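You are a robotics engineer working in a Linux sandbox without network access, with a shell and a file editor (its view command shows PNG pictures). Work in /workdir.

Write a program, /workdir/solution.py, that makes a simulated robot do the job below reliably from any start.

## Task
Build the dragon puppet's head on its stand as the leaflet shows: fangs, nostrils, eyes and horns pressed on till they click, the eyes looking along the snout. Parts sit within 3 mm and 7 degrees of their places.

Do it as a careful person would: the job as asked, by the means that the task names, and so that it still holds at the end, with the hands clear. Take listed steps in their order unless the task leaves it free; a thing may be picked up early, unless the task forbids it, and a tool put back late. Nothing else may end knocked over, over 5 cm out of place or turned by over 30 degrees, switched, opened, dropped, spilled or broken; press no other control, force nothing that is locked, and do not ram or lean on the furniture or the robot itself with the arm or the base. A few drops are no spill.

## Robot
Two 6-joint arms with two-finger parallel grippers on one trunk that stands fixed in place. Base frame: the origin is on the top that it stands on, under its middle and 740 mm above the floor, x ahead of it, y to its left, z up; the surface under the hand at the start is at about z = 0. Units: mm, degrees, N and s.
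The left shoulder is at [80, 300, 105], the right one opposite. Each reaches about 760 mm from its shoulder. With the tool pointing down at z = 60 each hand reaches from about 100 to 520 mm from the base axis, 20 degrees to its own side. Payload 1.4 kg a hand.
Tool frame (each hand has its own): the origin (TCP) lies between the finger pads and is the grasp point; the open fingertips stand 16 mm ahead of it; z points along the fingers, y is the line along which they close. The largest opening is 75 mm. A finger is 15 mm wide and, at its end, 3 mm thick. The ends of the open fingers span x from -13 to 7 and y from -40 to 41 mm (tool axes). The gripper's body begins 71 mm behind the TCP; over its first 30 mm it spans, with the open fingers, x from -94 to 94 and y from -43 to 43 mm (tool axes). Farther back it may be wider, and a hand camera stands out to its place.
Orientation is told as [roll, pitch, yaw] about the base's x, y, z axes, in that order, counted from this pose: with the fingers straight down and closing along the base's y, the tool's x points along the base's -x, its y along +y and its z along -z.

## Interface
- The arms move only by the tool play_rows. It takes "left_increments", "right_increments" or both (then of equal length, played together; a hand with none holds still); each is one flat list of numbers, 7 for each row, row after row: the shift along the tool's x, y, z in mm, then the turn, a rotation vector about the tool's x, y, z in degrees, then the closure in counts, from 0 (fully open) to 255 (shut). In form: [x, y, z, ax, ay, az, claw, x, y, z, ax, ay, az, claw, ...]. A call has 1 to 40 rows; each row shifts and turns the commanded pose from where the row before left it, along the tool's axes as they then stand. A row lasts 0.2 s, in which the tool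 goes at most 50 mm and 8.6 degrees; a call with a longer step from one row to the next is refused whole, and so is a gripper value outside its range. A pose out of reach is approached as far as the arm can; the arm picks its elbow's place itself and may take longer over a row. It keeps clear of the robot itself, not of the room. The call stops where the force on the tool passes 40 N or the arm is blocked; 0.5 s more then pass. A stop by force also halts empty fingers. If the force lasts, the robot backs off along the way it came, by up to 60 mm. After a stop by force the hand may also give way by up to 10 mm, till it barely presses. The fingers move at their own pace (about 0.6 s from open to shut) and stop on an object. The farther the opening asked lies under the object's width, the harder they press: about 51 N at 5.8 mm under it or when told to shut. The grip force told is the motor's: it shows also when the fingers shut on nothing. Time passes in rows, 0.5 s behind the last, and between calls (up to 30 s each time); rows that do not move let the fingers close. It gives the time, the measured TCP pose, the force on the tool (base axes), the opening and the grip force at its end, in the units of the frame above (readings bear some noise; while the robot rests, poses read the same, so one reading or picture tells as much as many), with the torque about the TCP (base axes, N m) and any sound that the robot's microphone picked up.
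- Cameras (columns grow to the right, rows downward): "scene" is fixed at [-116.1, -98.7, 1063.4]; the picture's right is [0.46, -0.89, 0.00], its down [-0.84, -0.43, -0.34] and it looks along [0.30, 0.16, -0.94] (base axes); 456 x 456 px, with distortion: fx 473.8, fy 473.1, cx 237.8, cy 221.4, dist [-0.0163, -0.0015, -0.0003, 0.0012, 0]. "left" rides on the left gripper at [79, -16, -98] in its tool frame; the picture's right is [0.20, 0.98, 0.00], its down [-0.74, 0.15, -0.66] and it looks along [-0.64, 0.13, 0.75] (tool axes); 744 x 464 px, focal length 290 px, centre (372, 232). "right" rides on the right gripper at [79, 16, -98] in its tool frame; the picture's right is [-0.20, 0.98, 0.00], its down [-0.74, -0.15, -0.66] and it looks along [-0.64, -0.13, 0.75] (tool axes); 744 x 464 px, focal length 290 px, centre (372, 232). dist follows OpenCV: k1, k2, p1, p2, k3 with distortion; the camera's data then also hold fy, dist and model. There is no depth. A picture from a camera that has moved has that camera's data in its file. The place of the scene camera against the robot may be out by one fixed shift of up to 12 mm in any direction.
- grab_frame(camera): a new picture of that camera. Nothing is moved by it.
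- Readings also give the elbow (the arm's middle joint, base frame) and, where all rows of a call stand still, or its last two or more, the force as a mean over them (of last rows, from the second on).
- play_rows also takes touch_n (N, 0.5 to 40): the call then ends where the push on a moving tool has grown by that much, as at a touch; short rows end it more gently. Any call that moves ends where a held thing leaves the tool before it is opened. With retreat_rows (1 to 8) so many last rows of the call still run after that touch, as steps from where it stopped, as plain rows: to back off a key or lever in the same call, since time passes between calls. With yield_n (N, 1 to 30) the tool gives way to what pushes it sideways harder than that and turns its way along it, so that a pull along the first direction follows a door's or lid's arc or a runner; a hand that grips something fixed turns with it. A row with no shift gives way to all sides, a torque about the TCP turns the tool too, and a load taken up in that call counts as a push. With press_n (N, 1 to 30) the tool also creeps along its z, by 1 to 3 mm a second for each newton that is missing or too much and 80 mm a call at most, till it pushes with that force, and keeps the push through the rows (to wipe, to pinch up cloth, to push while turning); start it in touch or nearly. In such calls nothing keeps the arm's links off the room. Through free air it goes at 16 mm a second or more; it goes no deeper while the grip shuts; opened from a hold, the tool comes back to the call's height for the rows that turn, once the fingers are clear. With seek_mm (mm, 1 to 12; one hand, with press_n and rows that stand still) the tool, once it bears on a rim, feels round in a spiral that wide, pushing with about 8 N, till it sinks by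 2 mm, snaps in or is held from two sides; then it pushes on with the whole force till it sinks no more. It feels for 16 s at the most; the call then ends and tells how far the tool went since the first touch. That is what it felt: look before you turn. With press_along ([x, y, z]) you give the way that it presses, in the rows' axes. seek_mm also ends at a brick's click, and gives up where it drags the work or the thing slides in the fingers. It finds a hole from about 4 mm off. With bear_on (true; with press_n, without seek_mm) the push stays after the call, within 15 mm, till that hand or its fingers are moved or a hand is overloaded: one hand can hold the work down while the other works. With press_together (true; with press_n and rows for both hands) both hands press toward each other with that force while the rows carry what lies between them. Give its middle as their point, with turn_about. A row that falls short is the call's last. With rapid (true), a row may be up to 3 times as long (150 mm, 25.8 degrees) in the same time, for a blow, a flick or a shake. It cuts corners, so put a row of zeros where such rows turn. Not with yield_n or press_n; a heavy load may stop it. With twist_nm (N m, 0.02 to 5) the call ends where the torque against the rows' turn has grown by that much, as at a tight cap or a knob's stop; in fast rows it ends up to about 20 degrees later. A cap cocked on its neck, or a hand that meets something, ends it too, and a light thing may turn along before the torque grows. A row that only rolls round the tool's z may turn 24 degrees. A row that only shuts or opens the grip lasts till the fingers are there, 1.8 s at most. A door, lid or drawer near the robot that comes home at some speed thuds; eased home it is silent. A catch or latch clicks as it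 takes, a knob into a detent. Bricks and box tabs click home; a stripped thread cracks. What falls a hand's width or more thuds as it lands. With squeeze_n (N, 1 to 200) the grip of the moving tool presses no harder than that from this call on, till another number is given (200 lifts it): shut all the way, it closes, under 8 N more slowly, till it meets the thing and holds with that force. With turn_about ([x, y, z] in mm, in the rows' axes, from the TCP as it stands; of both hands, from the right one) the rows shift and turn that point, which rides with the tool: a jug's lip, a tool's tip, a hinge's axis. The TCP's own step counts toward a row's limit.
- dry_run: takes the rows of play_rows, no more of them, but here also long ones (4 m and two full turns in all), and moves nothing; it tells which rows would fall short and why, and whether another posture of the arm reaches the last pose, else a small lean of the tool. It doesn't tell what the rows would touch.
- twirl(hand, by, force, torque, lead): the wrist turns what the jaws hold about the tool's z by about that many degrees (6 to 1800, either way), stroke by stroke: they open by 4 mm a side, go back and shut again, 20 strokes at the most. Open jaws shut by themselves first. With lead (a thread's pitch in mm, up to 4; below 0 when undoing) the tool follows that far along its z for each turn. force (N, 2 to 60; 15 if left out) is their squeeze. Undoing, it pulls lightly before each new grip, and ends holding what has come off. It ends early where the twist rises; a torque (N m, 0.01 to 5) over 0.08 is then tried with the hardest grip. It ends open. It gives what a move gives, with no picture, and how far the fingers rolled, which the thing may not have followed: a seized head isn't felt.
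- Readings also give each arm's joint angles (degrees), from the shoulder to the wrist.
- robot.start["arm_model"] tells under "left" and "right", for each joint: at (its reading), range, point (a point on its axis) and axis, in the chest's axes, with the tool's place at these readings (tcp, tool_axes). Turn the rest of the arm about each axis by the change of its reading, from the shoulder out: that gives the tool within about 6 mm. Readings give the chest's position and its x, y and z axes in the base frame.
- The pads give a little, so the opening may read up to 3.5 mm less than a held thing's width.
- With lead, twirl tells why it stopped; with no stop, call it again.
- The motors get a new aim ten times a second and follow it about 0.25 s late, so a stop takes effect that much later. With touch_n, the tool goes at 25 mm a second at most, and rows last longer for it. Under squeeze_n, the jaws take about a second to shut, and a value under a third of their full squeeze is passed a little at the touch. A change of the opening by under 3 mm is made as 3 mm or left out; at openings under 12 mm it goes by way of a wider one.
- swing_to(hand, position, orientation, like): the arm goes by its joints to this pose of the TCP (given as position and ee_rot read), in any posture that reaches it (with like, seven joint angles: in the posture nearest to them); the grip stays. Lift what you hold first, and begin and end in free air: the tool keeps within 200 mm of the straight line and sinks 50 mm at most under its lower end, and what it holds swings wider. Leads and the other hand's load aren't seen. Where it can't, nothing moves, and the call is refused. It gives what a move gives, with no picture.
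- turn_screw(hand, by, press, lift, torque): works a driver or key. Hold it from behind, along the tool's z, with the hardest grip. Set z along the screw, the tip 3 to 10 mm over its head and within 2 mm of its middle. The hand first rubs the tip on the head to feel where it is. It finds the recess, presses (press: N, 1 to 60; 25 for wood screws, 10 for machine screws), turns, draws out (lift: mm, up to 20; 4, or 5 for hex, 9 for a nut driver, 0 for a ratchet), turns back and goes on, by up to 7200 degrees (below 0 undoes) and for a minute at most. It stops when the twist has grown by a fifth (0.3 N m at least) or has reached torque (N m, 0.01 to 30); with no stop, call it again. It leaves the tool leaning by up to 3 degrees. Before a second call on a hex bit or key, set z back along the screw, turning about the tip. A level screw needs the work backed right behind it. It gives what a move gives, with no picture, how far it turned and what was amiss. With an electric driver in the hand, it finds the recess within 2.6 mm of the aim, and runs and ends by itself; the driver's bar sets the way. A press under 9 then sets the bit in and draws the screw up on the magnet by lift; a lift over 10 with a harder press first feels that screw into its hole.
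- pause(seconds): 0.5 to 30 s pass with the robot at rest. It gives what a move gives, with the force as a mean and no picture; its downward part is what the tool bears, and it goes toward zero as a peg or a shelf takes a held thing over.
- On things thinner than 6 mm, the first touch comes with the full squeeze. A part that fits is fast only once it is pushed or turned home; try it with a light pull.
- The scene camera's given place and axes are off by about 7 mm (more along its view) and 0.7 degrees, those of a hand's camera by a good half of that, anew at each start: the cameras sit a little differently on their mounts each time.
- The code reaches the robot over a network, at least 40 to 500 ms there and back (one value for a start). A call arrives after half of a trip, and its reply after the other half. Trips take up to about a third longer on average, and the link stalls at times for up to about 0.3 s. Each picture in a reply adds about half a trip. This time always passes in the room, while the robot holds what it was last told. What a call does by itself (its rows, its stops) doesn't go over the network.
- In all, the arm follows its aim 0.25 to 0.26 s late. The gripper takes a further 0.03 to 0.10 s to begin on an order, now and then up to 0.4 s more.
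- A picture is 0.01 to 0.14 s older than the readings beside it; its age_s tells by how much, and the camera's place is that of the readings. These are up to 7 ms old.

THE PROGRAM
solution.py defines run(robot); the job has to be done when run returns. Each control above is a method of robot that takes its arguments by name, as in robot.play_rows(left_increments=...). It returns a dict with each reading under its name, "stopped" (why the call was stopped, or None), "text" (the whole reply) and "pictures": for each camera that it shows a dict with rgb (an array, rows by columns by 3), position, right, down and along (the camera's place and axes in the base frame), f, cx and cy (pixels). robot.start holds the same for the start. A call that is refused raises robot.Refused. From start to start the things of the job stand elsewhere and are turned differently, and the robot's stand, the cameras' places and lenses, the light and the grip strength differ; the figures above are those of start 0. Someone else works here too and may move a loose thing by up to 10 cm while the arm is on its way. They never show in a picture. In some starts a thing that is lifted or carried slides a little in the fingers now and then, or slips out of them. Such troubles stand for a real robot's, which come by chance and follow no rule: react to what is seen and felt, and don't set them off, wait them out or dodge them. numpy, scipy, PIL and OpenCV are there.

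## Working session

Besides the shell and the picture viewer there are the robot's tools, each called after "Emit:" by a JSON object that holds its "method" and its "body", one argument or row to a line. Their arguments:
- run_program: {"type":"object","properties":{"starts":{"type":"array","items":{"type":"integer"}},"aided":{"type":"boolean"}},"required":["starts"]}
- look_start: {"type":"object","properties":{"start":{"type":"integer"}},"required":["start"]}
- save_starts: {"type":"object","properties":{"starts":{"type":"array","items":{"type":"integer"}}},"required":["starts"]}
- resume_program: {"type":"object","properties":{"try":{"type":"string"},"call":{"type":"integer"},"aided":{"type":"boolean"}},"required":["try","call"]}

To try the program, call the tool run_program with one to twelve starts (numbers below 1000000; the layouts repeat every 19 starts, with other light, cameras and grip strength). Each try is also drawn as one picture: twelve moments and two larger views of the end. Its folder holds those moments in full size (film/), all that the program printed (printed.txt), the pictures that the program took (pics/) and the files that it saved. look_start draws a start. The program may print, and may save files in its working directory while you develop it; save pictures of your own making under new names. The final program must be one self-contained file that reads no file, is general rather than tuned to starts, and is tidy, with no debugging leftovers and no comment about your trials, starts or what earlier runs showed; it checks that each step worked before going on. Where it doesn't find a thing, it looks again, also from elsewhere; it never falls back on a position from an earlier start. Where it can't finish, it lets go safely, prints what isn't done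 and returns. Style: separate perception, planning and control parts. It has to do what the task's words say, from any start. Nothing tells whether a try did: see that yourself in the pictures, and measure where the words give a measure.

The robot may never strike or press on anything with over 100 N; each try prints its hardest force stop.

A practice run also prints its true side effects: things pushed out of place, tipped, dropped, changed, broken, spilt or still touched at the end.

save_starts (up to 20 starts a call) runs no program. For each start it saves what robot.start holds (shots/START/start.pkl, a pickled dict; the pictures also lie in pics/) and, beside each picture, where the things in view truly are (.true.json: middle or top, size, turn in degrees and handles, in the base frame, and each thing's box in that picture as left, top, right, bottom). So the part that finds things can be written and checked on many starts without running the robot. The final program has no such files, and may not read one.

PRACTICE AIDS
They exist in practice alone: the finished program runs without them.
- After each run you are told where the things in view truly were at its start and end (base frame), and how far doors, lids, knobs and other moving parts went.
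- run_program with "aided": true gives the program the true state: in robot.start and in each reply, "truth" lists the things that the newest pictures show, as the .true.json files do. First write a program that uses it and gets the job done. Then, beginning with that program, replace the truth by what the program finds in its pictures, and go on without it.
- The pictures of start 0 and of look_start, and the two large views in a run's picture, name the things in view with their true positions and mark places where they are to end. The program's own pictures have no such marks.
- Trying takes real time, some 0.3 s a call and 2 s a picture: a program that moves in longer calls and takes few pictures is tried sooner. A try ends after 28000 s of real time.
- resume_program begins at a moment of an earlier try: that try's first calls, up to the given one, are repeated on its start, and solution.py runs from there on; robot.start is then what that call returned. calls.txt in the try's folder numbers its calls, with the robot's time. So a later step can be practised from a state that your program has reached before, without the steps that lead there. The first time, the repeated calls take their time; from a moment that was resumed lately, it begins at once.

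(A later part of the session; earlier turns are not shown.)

```bash
cd /workdir && sed -n 1,420p src/i_job.py
```

```text
# ======================================================================
# Control: moves that go by what the cameras see
# ======================================================================

WIDE_SEARCH = (14, 9, 6, 4, 2.5)


class Hands:
    """Both arms at work in the world."""

    def __init__(self, robot):
        self.rig, self.world = Rig(robot), World(robot.start)
        self.arms = self.rig.arms

    def other(self, arm):
        return self.arms[OTHER[arm.side]]

    def space(self, arm, without=()):
        return self.world.space(arm.side, self.other(arm), without)

    def tool(self, arm):
        return self.world.tool(arm).pose()

    def look(self, arm):
        return self.world.hand_view(self.rig.picture(arm.side), arm, self.other(arm))

    def travel(self, arm, goal, room=ROOMY):
        held = self.world.held[arm.side]
        load = load_balls(SHAPES[held.kind], held.in_hand()) if held else NO_LOAD
        for more in (0, 8, 14):
            with contextlib.suppress(OutOfReach):
                return arm.follow(high_path(self.space(arm), arm.joints, goal, arm.opening, load, room + more))
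        raise NoWay(f"the {arm.side} arm does not get there")

    def travel_to(self, arm, tool):
        self.travel(arm, self.world.errors[arm.side].joints_for(tool))

    def glide(self, arm, corners, within=None, step=3.0):
        """Takes the tool in straight lines through some poses. In free air it can settle within so many mm."""
        corners = [self.tool(arm)] + corners
        path = self.world.tool(arm).readings_for(np.array([
            blend(a, b, share) for a, b in zip(corners, corners[1:])
            for share in np.linspace(0, 1, int(max(gap(a, b)[0], 3 * gap(a, b)[1]) / step) + 2)[1:]]))
        arm.glide(path, free=within is not None)
        if within:
            arm.settle(path[-1], within)

    def park(self, arm, room=ROOMY):
        """Folds an arm up, turned as far outward as there is room for."""
        options = np.array([[-heading, -15.0, 70.0, 70.0, 90.0, 0.0] for heading in range(70, -1, -10)])
        if stretch(options, arm.joints).min() > 20:
            self.travel(arm, options[np.argmax(self.space(arm).clearance(options, FULL_OPENING) > 30)], room)

    def tour(self, stops, room=ROOMY):
        """Takes a picture at each of the postures that can be got to, one arm after the other."""
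        views = []
        for side, arm in self.arms.items():
            left = [joints for whose, joints in stops if whose == side]
            if left:
                self.park(self.other(arm), room)
            while left:
                with contextlib.suppress(NoWay):
                    self.travel(arm, left.pop(int(np.argmin(stretch(np.array(left), arm.joints)))), room)
                    views.append(self.look(arm))
        if not views:
            raise Trouble("no place to look from")
        return views

    def back_out(self, arm, opening):
        """Opens the fingers and draws them back."""
        arm.grip(opening)
        self.world.held[arm.side] = None
        arm.friction.doubt(0.5)
        self.glide(arm, [self.tool(arm) @ pose(None, -STANDOFF * Z)])

    def let_go(self, arm):
        self.back_out(arm, self.world.held[arm.side].grip.openings)

    def close_on(self, arm, body, start, grip, views):
        """Takes hold of a part as if its pose were start, looking again on the way there."""
        world, as_if = self.world, inverse(body.pose()) @ start

        def tool_at(back):
            return shifted(body.pose() @ as_if, max(world.settling(body), -0.5) * Z) @ grip.tools @ pose(None, -back * Z)

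        arm.grip(grip.openings)
        backs = STANDOFF + np.arange(0, 50, 8)
        postures = world.errors[arm.side].joints_for(np.array([tool_at(back) for back in backs]))
        room = np.minimum(self.space(arm).clearance(postures, arm.opening), 7)
        best = np.argmax(np.where(reachable(postures, 1), room, -np.inf))
        self.travel(arm, postures[best])
        try:
            for stages, within in (((backs[best], 12), 1.0), ((12, 0), 0.5), ((0,), 0.4)):
                views = views + [self.look(arm)]
                found = world.fit(views, [body])
                if not body.seat and gone(found, views[-1], body):
                    raise Trouble(f"the {body.kind} is no longer there")
                if len(stages) > 1 or gap(self.tool(arm), tool_at(0))[0] > 0.7:
                    self.glide(arm, [tool_at(back) for back in stages], within)
            in_hand = inverse(self.tool(arm)) @ body.pose() @ as_if
            arm.grip(0)
            if not arm.holds(grip.widths):
                raise Trouble(f"the {body.kind} is not in the grip")
        except Trouble:
            self.back_out(arm, grip.openings)
            raise
        world.take(arm.side, body, Held(body.kind, in_hand, grip))

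    def set_down(self, arm, goal):
        """Puts the held part on the mat or the table."""
        world, held = self.world, self.world.held[arm.side]

        def tool_at(height):
            return shifted(goal, height * Z) @ inverse(held.in_hand())

        self.travel_to(arm, tool_at(20))
        world.fit([self.look(arm)], [])
        self.glide(arm, [tool_at(5)], 1.0)
        self.glide(arm, [tool_at(-2.5)], step=1.5)
        world.loose.append(loose_body(held.kind, fallen(held.kind, self.tool(arm) @ held.in_hand())))
        self.let_go(arm)

    def nudge(self, body, side, tool, shift):
        """Sweeps a part along with shut fingers."""
        arm, on_part = self.arms[side], inverse(body.pose()) @ tool
        self.park(self.other(arm))
        arm.grip(0)
        self.travel_to(arm, shifted(tool, STANDOFF * Z))
        body.frame = Frame(body.pose(), Unknown([0.01] * 3 + [2.0] * 3))
        try:
            for height in (8, 0):
                self.world.fit([self.look(arm)], [body])
                self.glide(arm, [shifted(body.pose() @ on_part, height * Z)], 0.6)
            self.glide(arm, [shifted(body.pose() @ on_part, shift)], step=1.5)
            body.frame = loose_body(body.kind, shifted(body.pose(), 0.9 * shift)).frame
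        finally:
            self.glide(arm, [shifted(self.tool(arm), STANDOFF * Z)])

    def observe(self, helper, part, anchors, views):
        """Takes the free hand's camera to where it tells most about the part in the other hand."""
        world, arm = self.world, self.other(helper)
        around = world.things() + arm_bodies(world.tool(arm), arm.opening) + [part]
        for joints in telling_views(self.space(helper), helper.opening, part, anchors, around, 3, views, 28):
            with contextlib.suppress(NoWay):
                return self.travel(helper, joints)

    def hand_over(self, arm, goal, grip):
        """Holds a part out for the other hand, which takes it in the given grip."""
        world, taker = self.world, self.other(arm)
        self.travel_to(arm, goal @ inverse(world.held[arm.side].in_hand()))
        views = [self.look(arm)]
        world.fit(views, [], WIDE_SEARCH)
        part = views[0].loads[0]
        self.observe(taker, part, [], views)
        views.append(self.look(taker))
        world.fit(views, [], WIDE_SEARCH)
        self.close_on(taker, part, part.pose(), grip, views)
        self.let_go(arm)

    @contextlib.contextmanager
    def pushing(self, arm, point, way):
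        """Gives a function that sets how hard the arm pushes at a point along a way. Afterwards the push ends."""
        joints, start = arm.joints.copy(), self.tool(arm)
        on_tool = apply(inverse(start), point)

        def push(force):
            arm.push(arm.joints, pushing_aims(self.world.tool(arm).chain(), apply(self.tool(arm), on_tool), force * way))
            return (apply(self.tool(arm), on_tool) - point) @ way

        try:
            yield push
        finally:
            arm.push(joints, np.zeros(6))

    @contextlib.contextmanager
    def bearing_on(self, arm, base, spots, way, force):
        """Pushes on one of some spots of a base with shut fingers. Spots and way are told in its axes."""
        way = base.pose()[:3, :3] @ way
        tool, spot = plan_poke(self.space(arm), apply(base.pose(), spots), way, force)
        tool, spot = inverse(base.pose()) @ tool, apply(inverse(base.pose()), spot)
        arm.grip(0)
        self.travel_to(arm, shifted(base.pose() @ tool, -STANDOFF * way))
        self.world.fit([self.look(arm)], [base])
        try:
            self.glide(arm, [shifted(base.pose() @ tool, -4 * way)], 1.0)
            self.glide(arm, [shifted(base.pose() @ tool, 2 * way)], step=2)
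            with self.pushing(arm, apply(base.pose(), spot), way) as push:
                push(force)
                yield
        finally:
            self.glide(arm, [shifted(self.tool(arm), -STANDOFF * way)])


class Fitting:
    """The putting of a held part into its seat. Its goal is told in the axes of the seat's base."""

    def __init__(self, hands, arm, seat, goal):
        self.hands, self.world, self.arm, self.seat, self.goal = hands, hands.world, arm, seat, goal
        self.helper, self.base, self.held = hands.other(arm), hands.world.base(seat), hands.world.held[arm.side]
        self.views = []
        hands.rig.sounds.clear()

    def place(self):
        return self.base.pose() @ self.goal

    def tool_at(self, height, aside=0 * Z):
        return self.place() @ pose(None, height * Z + aside) @ inverse(self.held.in_hand())

    def offset(self):
        """The part's pose as told from its goal."""
        return inverse(self.place()) @ self.hands.tool(self.arm) @ self.held.in_hand()

    def height(self):
        return self.offset()[2, 3]

    def clicked(self):
        return "snap" in self.hands.rig.sounds

    def watch(self, arms, widths=(4, 2.5, 2)):
        self.views = self.views[-4:] + [self.hands.look(arm) for arm in arms]
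        return self.world.fit(self.views, [self.base], widths)

    def align(self):
        """Brings the part just over its seat, watched by both hands' cameras."""
        hands, height = self.hands, self.seat.depth + HOVER
        hands.travel_to(self.arm, self.tool_at(height + 8))
        self.watch([self.arm], WIDE_SEARCH)
        hands.observe(self.helper, self.views[0].loads[0], [self.base], self.views)
        self.watch([self.helper], WIDE_SEARCH[1:])
        for _ in range(4):
            hands.glide(self.arm, [self.tool_at(height)], 0.45)
            self.watch([self.arm, self.helper])
            if norm(self.offset()[:2, 3]) < 0.7 and norm(turn_vector(self.offset())) < 1.2:
                break

    def wiggle(self, height):
        """Rubs the part round about on what it has caught on."""
        turns = np.linspace(0, 3, 25)
        spiral = level(np.c_[np.cos(2 * math.pi * turns), np.sin(2 * math.pi * turns)] * (1 + turns[:, None]), 0.0)
        self.hands.glide(self.arm, [self.tool_at(height, aside) for aside in [*spiral, 0 * Z]])

    def lower(self):
        """Lowers the part into its seat as far as it goes with a light push."""
        wiggled = False
        while True:
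            before = min(self.height(), self.seat.depth)
            aim = before - 6 if before > 7.5 else -2
            self.hands.glide(self.arm, [self.tool_at(aim)], step=2)
            caught = self.height() > max(before - 2, 3.2)
            if wiggled if caught else aim == -2:
                return
            if caught:
                self.wiggle(aim)
                wiggled = True

    def withdraw(self):
        self.hands.glide(self.arm, [self.tool_at(self.seat.depth + HOVER + 8, self.offset()[:3, 3] * [1, 1, 0])])

    def press(self):
        """Presses the part home, harder and harder, while the other hand keeps the head from tipping."""
        hands, place, to_go = self.hands, self.place(), max(self.height(), 0)
        with contextlib.ExitStack() as stack:
            spots = self.world.holding_spots(self.seat)
            with contextlib.suppress(() if self.seat.clicks else NoWay):
                if len(spots):
                    stack.enter_context(hands.bearing_on(self.helper, self.base, spots, -Z, HOLD_DOWN))
            point = apply(hands.tool(self.arm) @ self.held.in_hand(), self.held.pivot)
            push = stack.enter_context(hands.pushing(self.arm, point, -place[:3, 2]))
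            for force in (7, 12, 17, 22, 27, 31, 34) if self.seat.clicks else (6, 10, 14, 18):
                sunk = push(force) - to_go
                if self.clicked() or sunk > (3 + 0.7 * force if self.seat.clicks else 0.25 * force):
                    break


# ======================================================================
# The job
# ======================================================================

class Builder(Hands):
    """Puts the head together, step by step."""

    def sweep(self, cells, distances, times, most, obstacles=()):
        """Views that show each of the cells several times."""
        for arm in self.arms.values():
            self.park(arm, 22)
        spaces = {side: self.space(arm) for side, arm in self.arms.items()}
        return self.tour(covering_views(spaces, cells.reshape(-1, 3), distances, times, most, 26, obstacles), 22)

    def survey(self):
        self.world.place_mat(self.rig.robot.start["pictures"]["scene"])
        self.world.take_in(self.sweep(self.world.cells(-250, 190, -540, 541, 35), (230, 330), 4, 22))

    def seek(self, kind):
        """Looks for a kind where a part was last seen or lost, and then all over the table."""
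        world = self.world
        while not world.lying(kind):
            if not world.trails:
                world.search(self.sweep(world.open_cells(world.on_table(30)), (190, 300), 3, 24, world.things()),
                             world.on_table(5))
                break
            trail = world.trails.pop()
            world.search(self.sweep(world.open_cells(world.round_about(trail, 25)), (170, 260), 4, 7, world.things()),
                         world.round_about(trail, 4))
        if not world.lying(kind):
            raise Trouble(f"no {kind} is in sight")

    def inspect(self, arm, body):
        """Looks at a loose part from near by. Gives the part as found anew, and the views."""
        world, views = self.world, []
        self.park(self.other(arm))
        for count in (3, 2, 2):
            postures = telling_views(self.space(arm), arm.opening, body, [], world.things(), count, views)
            views += self.tour([(arm.side, joints) for joints in postures])
            body = world.review(body, views)
            if body.sure:
                break
        return body, views

    def fetch(self, seat):
        """Picks up a part for a seat."""
        world = self.world
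        self.seek(seat.kind)
        cost, side, body = min(((*CarryPlanner(world, seat, body).outlook(), body) for body in world.lying(seat.kind)),
                               key=lambda option: option[0])
        body, views = self.inspect(self.arms[side], body)
        if body.kind != seat.kind:
            return
        planner = CarryPlanner(world, seat, body)
        try:
            carry = planner.plan()
        except NoGrip:
            return self.nudge(body, *planner.plan_nudge())
        arm = self.arms[carry.side]
        body.frame = loose_body(body.kind, body.pose(), 5.0, 3.0).frame
        self.park(self.other(arm))
        self.close_on(arm, body, carry.start, carry.grip, views)
        world.held[arm.side].carry = carry
        self.glide(arm, [shifted(self.tool(arm), 22 * Z)])
        arm.friction.doubt(0.5)

    def deliver(self, arm, seat):
        """Takes the held part to its seat, or to where it can be gripped better."""
        world, held = self.world, self.world.held[arm.side]
        carry, held.carry = held.carry or CarryPlanner(world, seat, side=arm.side).plan(), None
        held.tries += 1
        self.park(self.other(arm))
        if carry.to == "ground":
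            return self.set_down(arm, carry.goal)
        if carry.to == "hand":
            return self.hand_over(arm, carry.goal, carry.onward)
        fitting = Fitting(self, arm, seat, inverse(world.base(seat).pose()) @ carry.goal)
        fitting.align()
        try:
            fitting.lower()
            if fitting.height() > seat.depth - 2:
                raise Trouble(f"the {seat.kind} does not go in")
        except Trouble:
            fitting.withdraw()
            raise
        self.finish(fitting, leverage(world.tool(arm).chain(), fitting.place()) < 0.55)

    def regrip(self, body):
        """Takes hold of a part that sits on its seat, to press it home."""
        world, seat = self.world, body.seat
        carry = CarryPlanner(world, seat, body).plan_press()
        arm = self.arms[carry.side]
        goal = inverse(world.base(seat).pose()) @ carry.goal
        body.frame = loose_body(body.kind, carry.start, 1.0, 1.5).frame
        self.park(self.other(arm))
        self.close_on(arm, body, carry.start, carry.grip, [])
        self.finish(Fitting(self, arm, seat, goal), True)

    def finish(self, fitting, suited):
        """Presses a part home if it needs that and the grip is suited, lets go of it and looks how it sits."""
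        world, seat, arm = self.world, fitting.seat, fitting.arm
        try:
            if suited and (not fitting.clicked() if seat.clicks else fitting.height() > 1.2):
                fitting.press()
        finally:
            body = world.set_on(seat, fitting.goal)
            self.let_go(arm)
            body.home = fitting.clicked()
        world.check(body, [self.look(arm), self.look(fitting.helper)])

    def advance(self, seat):
        """Does the next thing that a seat needs."""
        holders = [arm for arm in self.arms.values() if self.world.held[arm.side]]
        if holders:
            self.deliver(holders[0], seat)
        elif self.world.on_seat(seat):
            self.regrip(self.world.on_seat(seat))
        else:
            self.fetch(seat)

    def notice_losses(self):
        for side, arm in self.arms.items():
            held = self.world.held[side]
            if held and not arm.holds(held.grip.widths):
                self.world.lose(side, self.tool(arm)[:3, 3])
                arm.grip(held.grip.openings)

    def mount(self, seat):
        for _ in range(14):
            try:
                self.notice_losses()
                self.advance(seat)
            except Trouble as trouble:
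                print(f"{seat.kind}: {trouble}")
            if self.world.on_seat(seat) and self.world.on_seat(seat).home:
                return
        raise Trouble(f"the {seat.kind} is not in place")

    def review_head(self):
        """Looks at the head from all round. Parts that have left their seats are wanted again."""
        world = self.world
        points = np.array([body.centre() for body in world.built])
        views = self.sweep(points, (150, 230), 3, 6)
        world.review_built(views)
```

```bash
cd /workdir && sed -n 420,460p src/i_job.py; cat src/a_geometry.py src/c_kit.py
```

```text
        world.review_built(views)

    def leave(self):
        """Puts down what the hands still hold and takes them clear of the work."""
        for arm in self.arms.values():
            held = self.world.held[arm.side]
            for _ in range(3):
                with contextlib.suppress(Trouble):
                    self.notice_losses()
                    if self.world.held[arm.side]:
                        seat = next(seat for seat in SEATS if seat.kind == held.kind)
                        self.set_down(arm, CarryPlanner(self.world, seat, side=arm.side).plan_release().goal)
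                    self.park(arm)
                    break

    def undone(self):
        return [seat for seat in SEATS if not (self.world.on_seat(seat) and self.world.on_seat(seat).home)]

    def build(self):
        self.survey()
        for _ in range(2):
            for seat in self.undone():
                self.mount(seat)
            self.review_head()
            if not self.undone():
                return


def run(robot):
    builder = Builder(robot)
    try:
        builder.build()
    except Trouble as trouble:
        print(f"Giving up: {trouble}.")
    builder.leave()
    undone = ", ".join(seat.kind for seat in builder.undone())
    print(f"Not done: {undone}." if undone else "The head is built.")
"""Builds the dragon puppet's head on its stand with two arms.

Parts of the program, in order: geometry and kinematics, the kit's shapes,
perception, planning, control, and the job itself. Units are mm, degrees, N.
"""
import collections
import contextlib
import functools
import itertools
import math
import time

import cv2
import numpy as np
from scipy.optimize import least_squares
from scipy.spatial import ConvexHull, cKDTree
from scipy.spatial.transform import Rotation

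# ======================================================================
# Geometry and kinematics
# ======================================================================

X, Y, Z = np.eye(3)
SIDES = ("left", "right")
SIGN = {"left": 1, "right": -1}
OTHER = {"left": "right", "right": "left"}
RANDOM = np.random.default_rng(0)
TOOL_DOWN = np.diag([-1.0, 1.0, -1.0])

ARM_BASE = np.array([60.0, 300.0, 105.0])
SHOULDER, UPPER_ARM, FOREARM, WRIST, HAND, TCP_OFFSET = 20.0, 264.0, 252.25, 74.0, 166.3, 44.0
ELBOW_BEND = 13.77
JOINT_LOW = np.array([-100.0, -88.0, 24.0, -88.0, 10.0, -118.0])
JOINT_HIGH = np.array([100.0, 118.0, 175.0, 88.0, 170.0, 118.0])
STIFFNESS = np.radians([80.0, 80.0, 80.0, 10.0, 10.0, 10.0])


class Trouble(Exception):
    """A step did not come off and has to be tried anew or given up."""


class NoWay(Trouble):
    """No way was found to where an arm should go."""


class NoGrip(Trouble):
    """A part cannot be gripped as it lies."""


class OutOfReach(Trouble):
    """The robot would not take an arm all the way."""


def unit(v):
    v = np.asarray(v, float)
    return v / np.maximum(np.linalg.norm(v, axis=-1, keepdims=True), 1e-12)


def norm(v):
    return np.linalg.norm(v, axis=-1)


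def turn(vector):
    """Rotation matrix of a rotation vector in degrees."""
    return cv2.Rodrigues(np.radians(np.asarray(vector, float)))[0]


def turn_vector(rotation):
    return Rotation.from_matrix(rotation[..., :3, :3]).as_rotvec(degrees=True)


def angle_between(a, b):
    return math.degrees(math.acos(np.clip(unit(a) @ unit(b), -1, 1)))


def turn_onto(a, b):
    """Smallest rotation that takes direction a to direction b."""
    axis = np.cross(a, b)
    if norm(axis) < 1e-9:
        axis = np.cross(a, X if abs(unit(a)[0]) < 0.9 else Y)
    return turn(unit(axis) * angle_between(a, b))


def pose(rotation=None, position=(0, 0, 0)):
    out = np.eye(4)
    if rotation is not None:
        out[:3, :3] = rotation
    out[:3, 3] = position
    return out


def shifted(frame, shift):
    return pose(frame[:3, :3], frame[:3, 3] + shift)


def turned_about(frame, rotation, point):
    return pose(rotation @ frame[:3, :3], point + rotation @ (frame[:3, 3] - point))


def inverse(frame):
    return pose(frame[:3, :3].T, -frame[:3, :3].T @ frame[:3, 3])


def apply(frame, points):
    return np.asarray(points, float) @ frame[:3, :3].T + frame[:3, 3]


def blend(a, b, share):
    rotation = a[:3, :3] @ turn(turn_vector(a[:3, :3].T @ b[:3, :3]) * share)
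    return pose(rotation, a[:3, 3] + (b[:3, 3] - a[:3, 3]) * share)


def gap(a, b):
    """Distance and angle between two poses."""
    return norm(a[:3, 3] - b[:3, 3]), norm(turn_vector(a[:3, :3].T @ b[:3, :3]))


def arm_base(side):
    return ARM_BASE * [1, SIGN[side], 1]


def forward(side, joints):
    """Tool poses, and points and axes of the six joints, for joint angles of shape (..., 6)."""
    s = SIGN[side]
    q = np.radians(joints)[..., None]
    heading = -s * q[..., 0, :]
    out = np.cos(heading) * X + np.sin(heading) * Y
    across = np.cos(heading) * Y - np.sin(heading) * X

    def leaning(angle):
        return np.sin(angle) * out + np.cos(angle) * Z

    pitch = q[..., 1, :] + q[..., 2, :] + q[..., 3, :]
    base = arm_base(side) + 0 * out
    shoulder = base + SHOULDER * out
    elbow = shoulder + UPPER_ARM * leaning(q[..., 1, :])
    wrist = elbow + FOREARM * leaning(q[..., 1, :] + q[..., 2, :] - math.radians(ELBOW_BEND))
    hand = wrist + WRIST * leaning(pitch)
    swing, roll = s * (q[..., 4, :] - math.pi / 2), -s * q[..., 5, :]
    hinge = leaning(pitch + math.pi / 2)
    z = np.cos(swing) * leaning(pitch) + np.sin(swing) * across
    sideways = np.cos(swing) * across - np.sin(swing) * leaning(pitch)
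    x = np.cos(roll) * hinge + np.sin(roll) * sideways
    y = np.cos(roll) * sideways - np.sin(roll) * hinge
    tool = np.zeros(out.shape[:-1] + (4, 4))
    tool[..., :3, :] = np.stack([x, y, z, hand + HAND * z + TCP_OFFSET * x], -1)
    tool[..., 3, 3] = 1
    points = np.stack([base, shoulder, elbow, wrist, hand, hand], -2)
    axes = np.stack([-s * Z + 0 * out, across, across, across, -s * hinge, -s * z], -2)
    return tool, points, axes


def backward(side, tool):
    """Joint angles for tool poses of shape (..., 4, 4); out of reach, the elbow comes out straight."""
    s = SIGN[side]
    x, z = tool[..., :3, 0], tool[..., :3, 2]
    hand = tool[..., :3, 3] - HAND * z - TCP_OFFSET * x - arm_base(side)
    heading = np.arctan2(hand[..., 1], hand[..., 0])
    cos, sin = np.cos(heading), np.sin(heading)
    z_out, z_across = z[..., 0] * cos + z[..., 1] * sin, z[..., 1] * cos - z[..., 0] * sin
    x_out, x_across = x[..., 0] * cos + x[..., 1] * sin, x[..., 1] * cos - x[..., 0] * sin
    swing = np.arcsin(np.clip(z_across, -1, 1))
    pitch = np.arctan2(z_out, z[..., 2]) % (2 * math.pi)
    x_along = x_out * np.sin(pitch) + x[..., 2] * np.cos(pitch)
    roll = np.arctan2(np.cos(swing) * x_across - np.sin(swing) * x_along,
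                      x_out * np.cos(pitch) - x[..., 2] * np.sin(pitch))
    reach = np.hypot(hand[..., 0], hand[..., 1]) - SHOULDER - WRIST * np.sin(pitch)
    height = hand[..., 2] - WRIST * np.cos(pitch)
    bend = np.arccos(np.clip((reach ** 2 + height ** 2 - UPPER_ARM ** 2 - FOREARM ** 2)
                             / (2 * UPPER_ARM * FOREARM), -1, 1))
    shoulder = np.arctan2(reach, height) - np.arctan2(FOREARM * np.sin(bend), UPPER_ARM + FOREARM * np.cos(bend))
    elbow = bend + math.radians(ELBOW_BEND)
    return np.degrees(np.stack([-s * heading, shoulder, elbow, pitch - shoulder - elbow,
                                math.pi / 2 + s * swing, -s * roll], -1))


def joint_margin(joints):
    return np.minimum(joints - JOINT_LOW, JOINT_HIGH - joints).min(-1)


def joint_torques(chain, point, force):
    """Torques (N m) that a force at a point of the tool puts on the joints."""
    _, points, axes = chain
    lever = np.asarray(point)[..., None, :] - points
    return (np.cross(lever, np.asarray(force)[..., None, :]) * axes).sum(-1) / 1000


def weight_torques(side, joints):
    """Torques (N m) of the arm's own weight."""
    tool, points, axes = forward(side, joints)
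    _, shoulder, elbow, wrist, hand, _ = np.moveaxis(points, -2, 0)
    camera = tool[..., :3, 3] + tool[..., :3, :3] @ [79.0, 0.0, -98.0]
    masses = ((1.0, (shoulder + 2 * elbow) / 3, 2), (1.0, (elbow + 2 * wrist) / 3, 3), (0.4, hand, 4),
              (0.7, hand + 70 * tool[..., :3, 2], 6), (0.08, camera, 6))
    total = 0
    for mass, centre, joints_before in masses:
        torque = (np.cross(centre[..., None, :] - points, -Z) * axes).sum(-1)
        total = total + mass * 9.81e-3 * torque * (np.arange(6) < joints_before)
    return total


def frames_along(z, towards):
    """Rotations with the given z axes whose x axes lie as near as can be to towards."""
    z = unit(z)
    y = unit(np.cross(z, towards))
    return np.stack([np.cross(y, z), y, np.broadcast_to(z, y.shape)], -1)


def poses(rotations, positions):
    out = np.zeros(np.broadcast_shapes(rotations.shape[:-2], np.shape(positions)[:-1]) + (4, 4))
    out[..., :3, :3], out[..., :3, 3], out[..., 3, 3] = rotations, positions, 1
    return out


def moved_by(frames, shifts):
    return poses(frames[..., :3, :3], frames[..., :3, 3] + shifts)


def turns_about(axis, angles):
    return Rotation.from_rotvec(np.asarray(angles, float)[:, None] * axis, degrees=True).as_matrix()


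# Paints: a line of tints (redness, blueness) from end to end, its width, the darkest and the brightest.
PAINTS = {
    "black": ((0.02, -0.02), (0.25, -0.33), 0.13, 4, 90),
    "blue": ((-0.22, 0.29), (-0.08, 0.17), 0.10, 12, 160),
    "brass": ((0.25, -0.68), (0.32, -1.50), 0.13, 12, 255),
    "green": ((-0.24, -0.35), (-0.55, -0.80), 0.16, 12, 255),
    "iris": ((0.26, -0.70), (0.35, -1.80), 0.15, 25, 255),
    "lime": ((-0.06, -0.50), (-0.05, -1.30), 0.13, 20, 255),
    "olive": ((-0.03, -0.48), (-0.05, -1.10), 0.12, 20, 255),
    "orange": ((0.56, -0.70), (0.72, -1.20), 0.15, 20, 255),
    "peg": ((0.18, -0.30), (0.32, -0.55), 0.17, 30, 255),
    "pink": ((0.45, 0.00), (0.70, -0.03), 0.11, 30, 255),
    "purple": ((0.34, 0.15), (0.46, 0.66), 0.16, 15, 255),
    "red": ((0.80, -0.06), (1.40, -0.07), 0.18, 15, 255),
    "scarlet": ((0.80, -0.42), (1.30, -0.22), 0.22, 15, 255),
    "shaded": ((0.19, -0.30), (0.32, -0.56), 0.09, 30, 150),
    "slate": ((-0.01, 0.04), (0.12, -0.15), 0.08, 15, 130),
    "steel": ((0.00, 0.00), (0.12, -0.15), 0.09, 40, 255),
    "white": ((-0.02, 0.02), (0.13, -0.19), 0.08, 55, 255),
    "wood": ((0.16, -0.29), (0.31, -0.54), 0.09, 25, 255),
    "yellow": ((0.17, -0.68), (0.30, -1.30), 0.13, 20, 255),
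}

MAT_TOP, MAT_HALF = 9.0, np.array([146.7, 426.6])
TABLE_BEYOND = (-300.0, 420.0, -645.0, 590.0)
POST_TOP, JAW_FLOOR, JAW_TOP, SNOUT_TOP, SKULL_TOP = 55.3, 18.3, 38.2, 39.0, 57.1
FANG_PEGS = [(x, y) for y in (-16.5, 16.5) for x in (55.6, 95.6)]
TONGUE_PEGS = [(27.7, 0.0), (82.7, 0.0)]
NOSTRIL_PEGS = [(105.6, -12.5), (105.6, 12.5)]
EYE_PEGS = [(-0.3, -15.0), (-0.3, 15.0)]
HORN_PEGS = [(-39.3, -17.0), (-39.3, 17.0)]
EYE_MIDDLE, GAZE = 14.6 * Z, turn(-15 * Y) @ X


def pegs(places, floor, height):
    profile = [(2.4, floor), (2.4, floor + height - 0.8), (1.8, floor + height)]
    return [Hull(lathe(profile, x, y, 16), "peg") for x, y in places]


def hole(outline, z, paint):
    return Mark(level(outline[::-1], z), Z, paint)


def bore(paint):
    return facing_mark(circle(2.7, count=16)[::-1], [0, 0, 0], -Z, paint)


def mirrored(half):
    return half + [(-x, z) for x, z in half[-2::-1]]


def plate(half, paint, cores):
    """An upright 4 mm plate, from one half of its outline and the convex pieces that fill it."""
    x, z = np.array(mirrored(half), float).T
    faces = [Mark(np.c_[-s * x, np.full(len(x), 2.0 * s), z], s * Y, paint, closed=False) for s in (1, -1)]
    return Shape([Hull([(x, y, z) for x, z in mirrored(core) for y in (-2, 2)]) for core in cores], faces)


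def stand_shape():
    posts = [Hull(lathe([(13.9, 14.2), (13.9, POST_TOP)], x), "wood") for x in (-60, 60)]
    pins = [Hull(lathe([(3.9, POST_TOP), (3.9, 64), (3.1, 65)], x), "steel") for x in (-60, 60)]
    return Shape([Hull(slab(-99.9, 99.9, 44.9, 0, 14.2, 15.2, 15.2, 2.2, 2.2), "slate")] + posts + pins)


def jaw_shape():
    hulls = [Hull(slab(-120, 119.9, 26.0, 0, JAW_FLOOR, 8.5, 18.2, 3.9, 3.3), "olive"),
             Hull(slab(-120, 7.6, 25.9, 15.8, JAW_TOP, 5.9, 5.9, 0.3, 0.8), "green")]
    mouth = level(np.roll(rounded(0, 111.7, 22.5, 1, 14.1), -14, 0), JAW_FLOOR)[6:-6]
    marks = [Mark(mouth, Z, "pink", closed=False), hole(rectangle(-111.8, -78.4, -15.3, 15.3), JAW_TOP, "green")]
    marks += [facing_mark(circle(3.2, count=16)[::-1], [-95.2, s * 25.9, 28.2], s * Y, "green") for s in (1, -1)]
    return Shape(hulls + pegs(FANG_PEGS, JAW_FLOOR, 5.6) + pegs(TONGUE_PEGS, JAW_FLOOR, 7.6), marks)


def skull_shape():
    hulls = [Hull(slab(-124.2, 18.4, 28.0, 17.6, SKULL_TOP, 8.5, 8.5, 3.2, 4.4), "green"),
             Hull(slab(0, 123.8, 25.2, 17.2, SNOUT_TOP, 4, 19.1, 2.8, 2.2), "green"),
             Hull(block(-116.3, -83.7, -14.9, 14.9, 0, 18), "wood")]
    hulls += [Hull([(x, y, z) for x, z in ((14, low), (28 - 0.7 * (low - 39), low), (28 - 0.7 * (high - 39), high), (14, high))
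                    for y in (-19, 19)]) for low, high in ((39, 42), (42, 46), (46, 50), (50, 56))]
    hulls += pegs(NOSTRIL_PEGS, SNOUT_TOP, 7.0) + pegs(EYE_PEGS + HORN_PEGS, SKULL_TOP, 6.8)
    slots = [rectangle(-113.5, -109.1, -18.2, 18.2)] + [rectangle(-84.8, -63.8, y - 2.2, y + 2.2) for y in (-18, 18)]
    marks = [hole(rectangle(31.3, 88.3, -2.1, 2.1), SNOUT_TOP, "green")] + [hole(s, SKULL_TOP, "green") for s in slots]
    return Shape(hulls, marks)


def eye_shape():
    ball = [(11.9 * math.sin(a), 14.6 - 11.9 * math.cos(a)) for a in np.radians(np.linspace(45, 175, 12))]
    marks = [bore("white"), facing_mark(circle(7.0), EYE_MIDDLE + 9.6 * GAZE, GAZE, "iris"),
             facing_mark(circle(4.1)[::-1], EYE_MIDDLE + 11.7 * GAZE, GAZE, "iris")]
    return Shape([Hull(lathe(ball), "white"), Hull(lathe([(9.5, 0), (9.5, 7)]), "white")], marks)


def frill_shape():
    spikes = [((46.3, 58.2)[k % 2] * math.cos(k * math.pi / 14), 13.2 + (46.3, 58.2)[k % 2] * math.sin(k * math.pi / 14))
              for k in range(1, 8)]
    return plate([(17.9, 0), (17.9, 11.8)] + spikes, "scarlet",
                 [[(17, 0), (17, 20), (0, 21)], [(17, 13), (54, 26), (43, 48), (24, 63), (0, 68)]])


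def finger_shape(s):
    tip = np.vstack([block(-4.9, 6.6, -0.2 * s, 2.6 * s, 13.7, 13.7), block(-33.4, 6.7, 0.6 * s, 8.2 * s, -18, -18)])
    middle = np.vstack([block(-36, 8.5, -0.5 * s, 10 * s, -16, -16), block(-60, 8.5, -0.5 * s, 20 * s, -41, -41)])
    root = np.vstack([block(-60, 8.5, 0, 20 * s, -41, -41), block(-94, 8.5, -2 * s, 28 * s, -52, -71)])
    return Shape([Hull(tip, "black"), Hull(middle), Hull(root)])


EAR_OUTLINE = [(10, 0), (10, 9), (13.9, 23.9), (9, 37.7), (0, 47.7)]
SHAPES = {
    "table": Shape([Hull(block(-400, 1000, -1200, 1200, -100, 0))]),
    "mat": Shape([Hull(block(-MAT_HALF[0] - 3, MAT_HALF[0] + 3, -MAT_HALF[1] - 3, MAT_HALF[1] + 3, -9, -0.1))],
                 [Mark(level(rectangle(-MAT_HALF[0], MAT_HALF[0], -MAT_HALF[1], MAT_HALF[1]), 0.0), Z, "blue")]),
    "stand": stand_shape(),
    "rack": Shape([Hull(block(-99.8, 99.8, -42.2, 42.2, 0, 11.9), "wood")]),
    "leaflet": Shape([Hull(block(0, 3, -210, 210, 2, 299), "white"), Hull(block(3, 40, -190, 190, 20, 280))]),
    "jaw": jaw_shape(),
    "skull": skull_shape(),
    "tongue": Shape([Hull(slab(-61.7, 61.7, 7.9, 0, 9.1, 2, 7.4, 0.6, 0.6), "red")],
                    [hole(circle(2.7, x, count=16), 9.1, "red") for x in (-48.3, 6.7)]),
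    "fang": Shape([Hull(lathe([(6, 0), (6, 9), (4.4, 13.1), (1.2, 17.9)]), "white")], [bore("white")]),
    "pin": Shape([Hull(lathe([(7.9, 46.8), (7.9, 61.7), (7.1, 62.5)]), "yellow"),
                  Hull(lathe([(1.5, 0), (2.5, 1.5), (2.5, 46.8)]), "brass")]),
    "crest": plate([(28, 0), (28, 21.7), (18.7, 32.7), (9.3, 21.7), (0, 37.6)], "orange",
                   [[(27.5, 0), (27.5, 21), (0, 21.5)], [(5, 20), (0, 36)]]),
    "nostril": Shape([Hull(lathe([(7.5, 0), (7.9, 3.8), (7.9, 8.8), (5.9, 12)]), "lime")],
                     [hole(circle(3.7), 12.0, "lime"), bore("lime")]),
    "eye": eye_shape(),
    "ear": plate(EAR_OUTLINE, "purple", [[(0.95 * x, 0.98 * z) for x, z in EAR_OUTLINE]]),
    "horn": Shape([Hull(lathe([(8, 0), (8, 15.6), (5.9, 30.5), (1.5, 51.8)]), "yellow")], [bore("yellow")]),
    "frill": frill_shape(),
}

FINGERS = {s: finger_shape(s) for s in (1, -1)}
PALM = Shape([Hull(block(-94, 7, -44, 44, -88, -68)), Hull(lathe([(30, -150), (30, -88)], -TCP_OFFSET, count=12)),
              Hull(block(-93, -70, -20, 20, -112, -88))])
CAMERA_BOX = {side: Shape([Hull(block(72, 101, y - 14, y + 14, -124, -95)), Hull(block(-15, 75, -17, 17, -126, -112))])
              for side, y in (("left", -16), ("right", 16))}
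LINKS = [Shape([Hull(lathe([(radius, -radius), (radius, length + radius)], count=10))])
         for radius, length in ((50, UPPER_ARM), (42, FOREARM), (48, WRIST))]
MAST = Shape([Hull(lathe([(52, 0), (52, 1000)], count=12))])
PEDESTAL = Shape([Hull(lathe([(56, 0), (56, 150)], count=12)), Hull(block(-40, 40, -105, 105, 0, 6))])
FINGERTIP, FULL_OPENING = 15.4, 75.0


def leaning(*angles):
    """Own directions that point up when a thing is tipped about its y axis by these angles."""
    return [turn(angle * Y) @ Z for angle in angles]


def rolled(*angles):
    return [turn(angle * X) @ Z for angle in angles]


# How a kind is looked for: the paints of its bulk, its own directions that may point up, the heights
# over the ground at which it may lie, and heights at which its paint then shows.
Looks = collections.namedtuple("Looks", "paints ups lifts levels")
LOOKS = {
    "stand": Looks(("slate",), [Z], [0], [10]),
    "rack": Looks(("wood",), [Z], [0], [8]),
    "skull": Looks(("green",), rolled(*range(0, 360, 18)) + leaning(-5), [0, 8], [20, 35]),
    "jaw": Looks(("green", "olive", "pink"), rolled(0, 20, -20, 90, -90, 180), [0, 7], [10, 25]),
    "tongue": Looks(("red",), rolled(0, 90), [0], [5, 12]),
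    "frill": Looks(("scarlet",), rolled(0, 90), [0, -9], [2, 20]),
    "crest": Looks(("orange",), rolled(0, 90), [0, -9], [2, 8]),
    "ear": Looks(("purple",), rolled(0, 90), [0, -9], [2, 14]),
    "pin": Looks(("yellow", "brass"), leaning(83, 90, 180), [0, 6], [8, 14]),
    "horn": Looks(("yellow",), leaning(0, 90, 98), [0], [7, 14]),
    "eye": Looks(("white", "iris"), leaning(0, 70, 100, 135, 180), [0], [13]),
    "nostril": Looks(("lime",), leaning(0, 90, 180), [0], [6]),
    "fang": Looks(("white",), leaning(0, 90, 112), [0], [6]),
}
PLATES = ("crest", "ear", "frill")
SPUN = ("fang", "pin", "nostril", "horn")
TURNED = SPUN + ("eye",)
LOOK_ALIKES = (("skull",), ("jaw",), ("tongue",), ("frill",), ("crest",), ("ear",), ("pin", "horn"), ("nostril",),
               ("eye", "fang"))

# Where a part belongs: on which base, at which pose on it, how deep it goes in, and whether it has to click.
Seat = collections.namedtuple("Seat", "kind base pose depth clicks")
SEATS = [
    Seat("jaw", "stand", pose(None, [-7.6, 0, POST_TOP]), 9.7, False),
    Seat("tongue", "jaw", pose(None, [76.0, 0, JAW_FLOOR]), 7.6, False),
    *(Seat("fang", "jaw", pose(None, [x, y, JAW_FLOOR]), 5.6, True) for x, y in FANG_PEGS),
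    Seat("skull", "jaw", pose(None, [5.0, 0, 21.0]), 17.2, False),
    Seat("pin", "jaw", pose(turn(-90 * X), [-95.2, -20.9, 28.2]), 46.8, False),
    Seat("crest", "skull", pose(None, [59.8, 0, SNOUT_TOP - 9]), 9.0, False),
    *(Seat("nostril", "skull", pose(None, [x, y, SNOUT_TOP]), 7.0, True) for x, y in NOSTRIL_PEGS),
    *(Seat("eye", "skull", pose(None, [x, y, SKULL_TOP]), 6.8, True) for x, y in EYE_PEGS),
    *(Seat("ear", "skull", pose(None, [-74.3, y, SKULL_TOP - 9]), 9.0, False) for y in (-18, 18)),
    *(Seat("horn", "skull", pose(None, [x, y, SKULL_TOP]), 6.8, True) for x, y in HORN_PEGS),
    Seat("frill", "skull", pose(turn(90 * Z), [-111.3, 0, SKULL_TOP - 9]), 9.0, False),
]
COUNTS = collections.Counter(seat.kind for seat in SEATS)


def patch(x, y, z):
    """Points 2 mm apart or less over the given spans (or single values)."""
    spans = [np.linspace(*span, int(abs(span[1] - span[0]) / 2) + 2) if np.ndim(span) else [span] for span in (x, y, z)]
    return np.array(list(itertools.product(*spans)))


# Where a part may be gripped: along which of its axes the fingers close, its width
# there, the points midway between the pads, how many of them make a firm grip, and what speaks against the place.
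Zone = collections.namedtuple("Zone", "across width points enough drawback")
ZONES = {
    "jaw": [Zone(Y, 52.0, patch((-45, 5), 0, (4, 36)), 110, 0), Zone(Y, 52.0, patch((-110, 0), 0, (4, 36)), 110, 1),
            Zone(Z, 38.2, patch((-70, 3), (-21, 21), 19.1), 90, 0.5)],
    "skull": [Zone(Y, 56.0, patch((-75, -15), 0, (22, 52)), 110, 0), Zone(Y, 56.0, patch((-115, 10), 0, (22, 52)), 110, 1),
              Zone(Z, 39.7, patch((-80, -5), (-23, 23), 37.2), 90, 0.5), Zone(Z, 21.8, patch((35, 95), (-22, 22), 28.1), 90, 1)],
    "tongue": [Zone(Y, 15.8, patch((-32, -8), 0, (1, 8)), 22, 0), Zone(Y, 15.8, patch((-58, 50), 0, (1, 8)), 22, 1.5),
               Zone(Z, 9.1, patch((-55, 50), (-7, 7), 4.55), 30, 1)],
    "fang": [Zone(Y, 12.0, patch(0, 0, (0.5, 9)), 4, 0), Zone(Z, 17.9, patch((-0.5, 0.5), (-0.5, 0.5), 9), 4, 3)],
    "pin": [Zone(Y, 15.8, patch(0, 0, (47.5, 61.5)), 5, 0), Zone(Y, 5.0, patch(0, 0, (8, 44)), 6, 1),
            Zone(Z, 62.5, patch((-0.5, 0.5), (-0.5, 0.5), 31.2), 4, 4)],
    "nostril": [Zone(Y, 15.8, patch(0, 0, (2.5, 8.8)), 4, 0), Zone(Z, 12.0, patch((-3, 3), (-3, 3), 6), 18, 1.5)],
    "eye": [Zone(Y, 23.8, patch(0, 0, (10.6, 18.6)), 6, 0)],
    "horn": [Zone(Y, 16.0, patch(0, 0, (1, 15.6)), 5.5, 0)],
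    "crest": [Zone(Y, 4.0, np.vstack([patch((-14, 14), 0, (11, 21)), patch((-3, 3), 0, (23, 31))]), 45, 0),
              Zone(Y, 4.0, np.vstack([patch((-27, 27), 0, (1, 21)), patch((16, 22), 0, (23, 27)), patch((-22, -16), 0, (23, 27))]), 45, 0.7),
              Zone(X, 56.0, patch(0, (-1, 1), (1, 21)), 9, 1)],
    "ear": [Zone(Y, 4.0, patch((-8, 8), 0, (16, 38)), 50, 0), Zone(X, 27.8, patch(0, (-1, 1), (21, 27)), 8, 1)],
    "frill": [Zone(Y, 4.0, patch((-14, 14), 0, (25, 57)), 70, 0), Zone(Y, 4.0, patch((-42, 42), 0, (15, 39)), 70, 1),
              Zone(X, 35.8, patch(0, (-1, 1), (1, 9)), 10, 1)],
}


# The height in a part that comes level with the face of its seat.
SHOULDERS = {"tongue": 0, "fang": 0, "pin": 46.8, "nostril": 0, "eye": 0, "horn": 0, "crest": 9, "ear": 9, "frill": 9}

# Where a hand may hold a base down while a part is pressed on beyond the stand's front post, or its rear one.
HOLDS = {("jaw", 1): patch((-68, -35), (-3, 3), JAW_TOP), ("jaw", -1): patch((-20, 0), (-3, 3), JAW_TOP),
         ("skull", 1): patch((-95, -50), (-2, 2), SKULL_TOP),
         ("skull", -1): np.vstack([patch((40, 70), y, SNOUT_TOP) for y in (-13, 13)])}

# The directions that point up when a kind is put down, each with how far askew (degrees) it still falls into place.
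RESTS = {"jaw": [(Z, 0)], "skull": [(*leaning(-4.6), 0)], "tongue": [(Z, 0)], "pin": [(*leaning(84), 20)],
         "fang": [(Z, 26), (Z, 26), (X, 14)], "nostril": [(Z, 30), (Z, 30), (X, 16)],
         "eye": [(Z, 20), (Z, 20), (*leaning(80), 20)], "horn": [(Z, 16), (Z, 16), (*leaning(98), 20)],
         "crest": [(Z, 0), (Y, 0)], "ear": [(Y, 0)], "frill": [(Y, 0)]}


def sameness(kind):
    """The half turns that leave a kind as it was."""
    if kind == "tongue":
        return [np.eye(4), turned_about(np.eye(4), turn(180 * X), SHAPES[kind].centre)]
    return [np.eye(4), pose(turn(180 * Z))] if kind in PLATES + ("stand", "rack") else [np.eye(4)]
```

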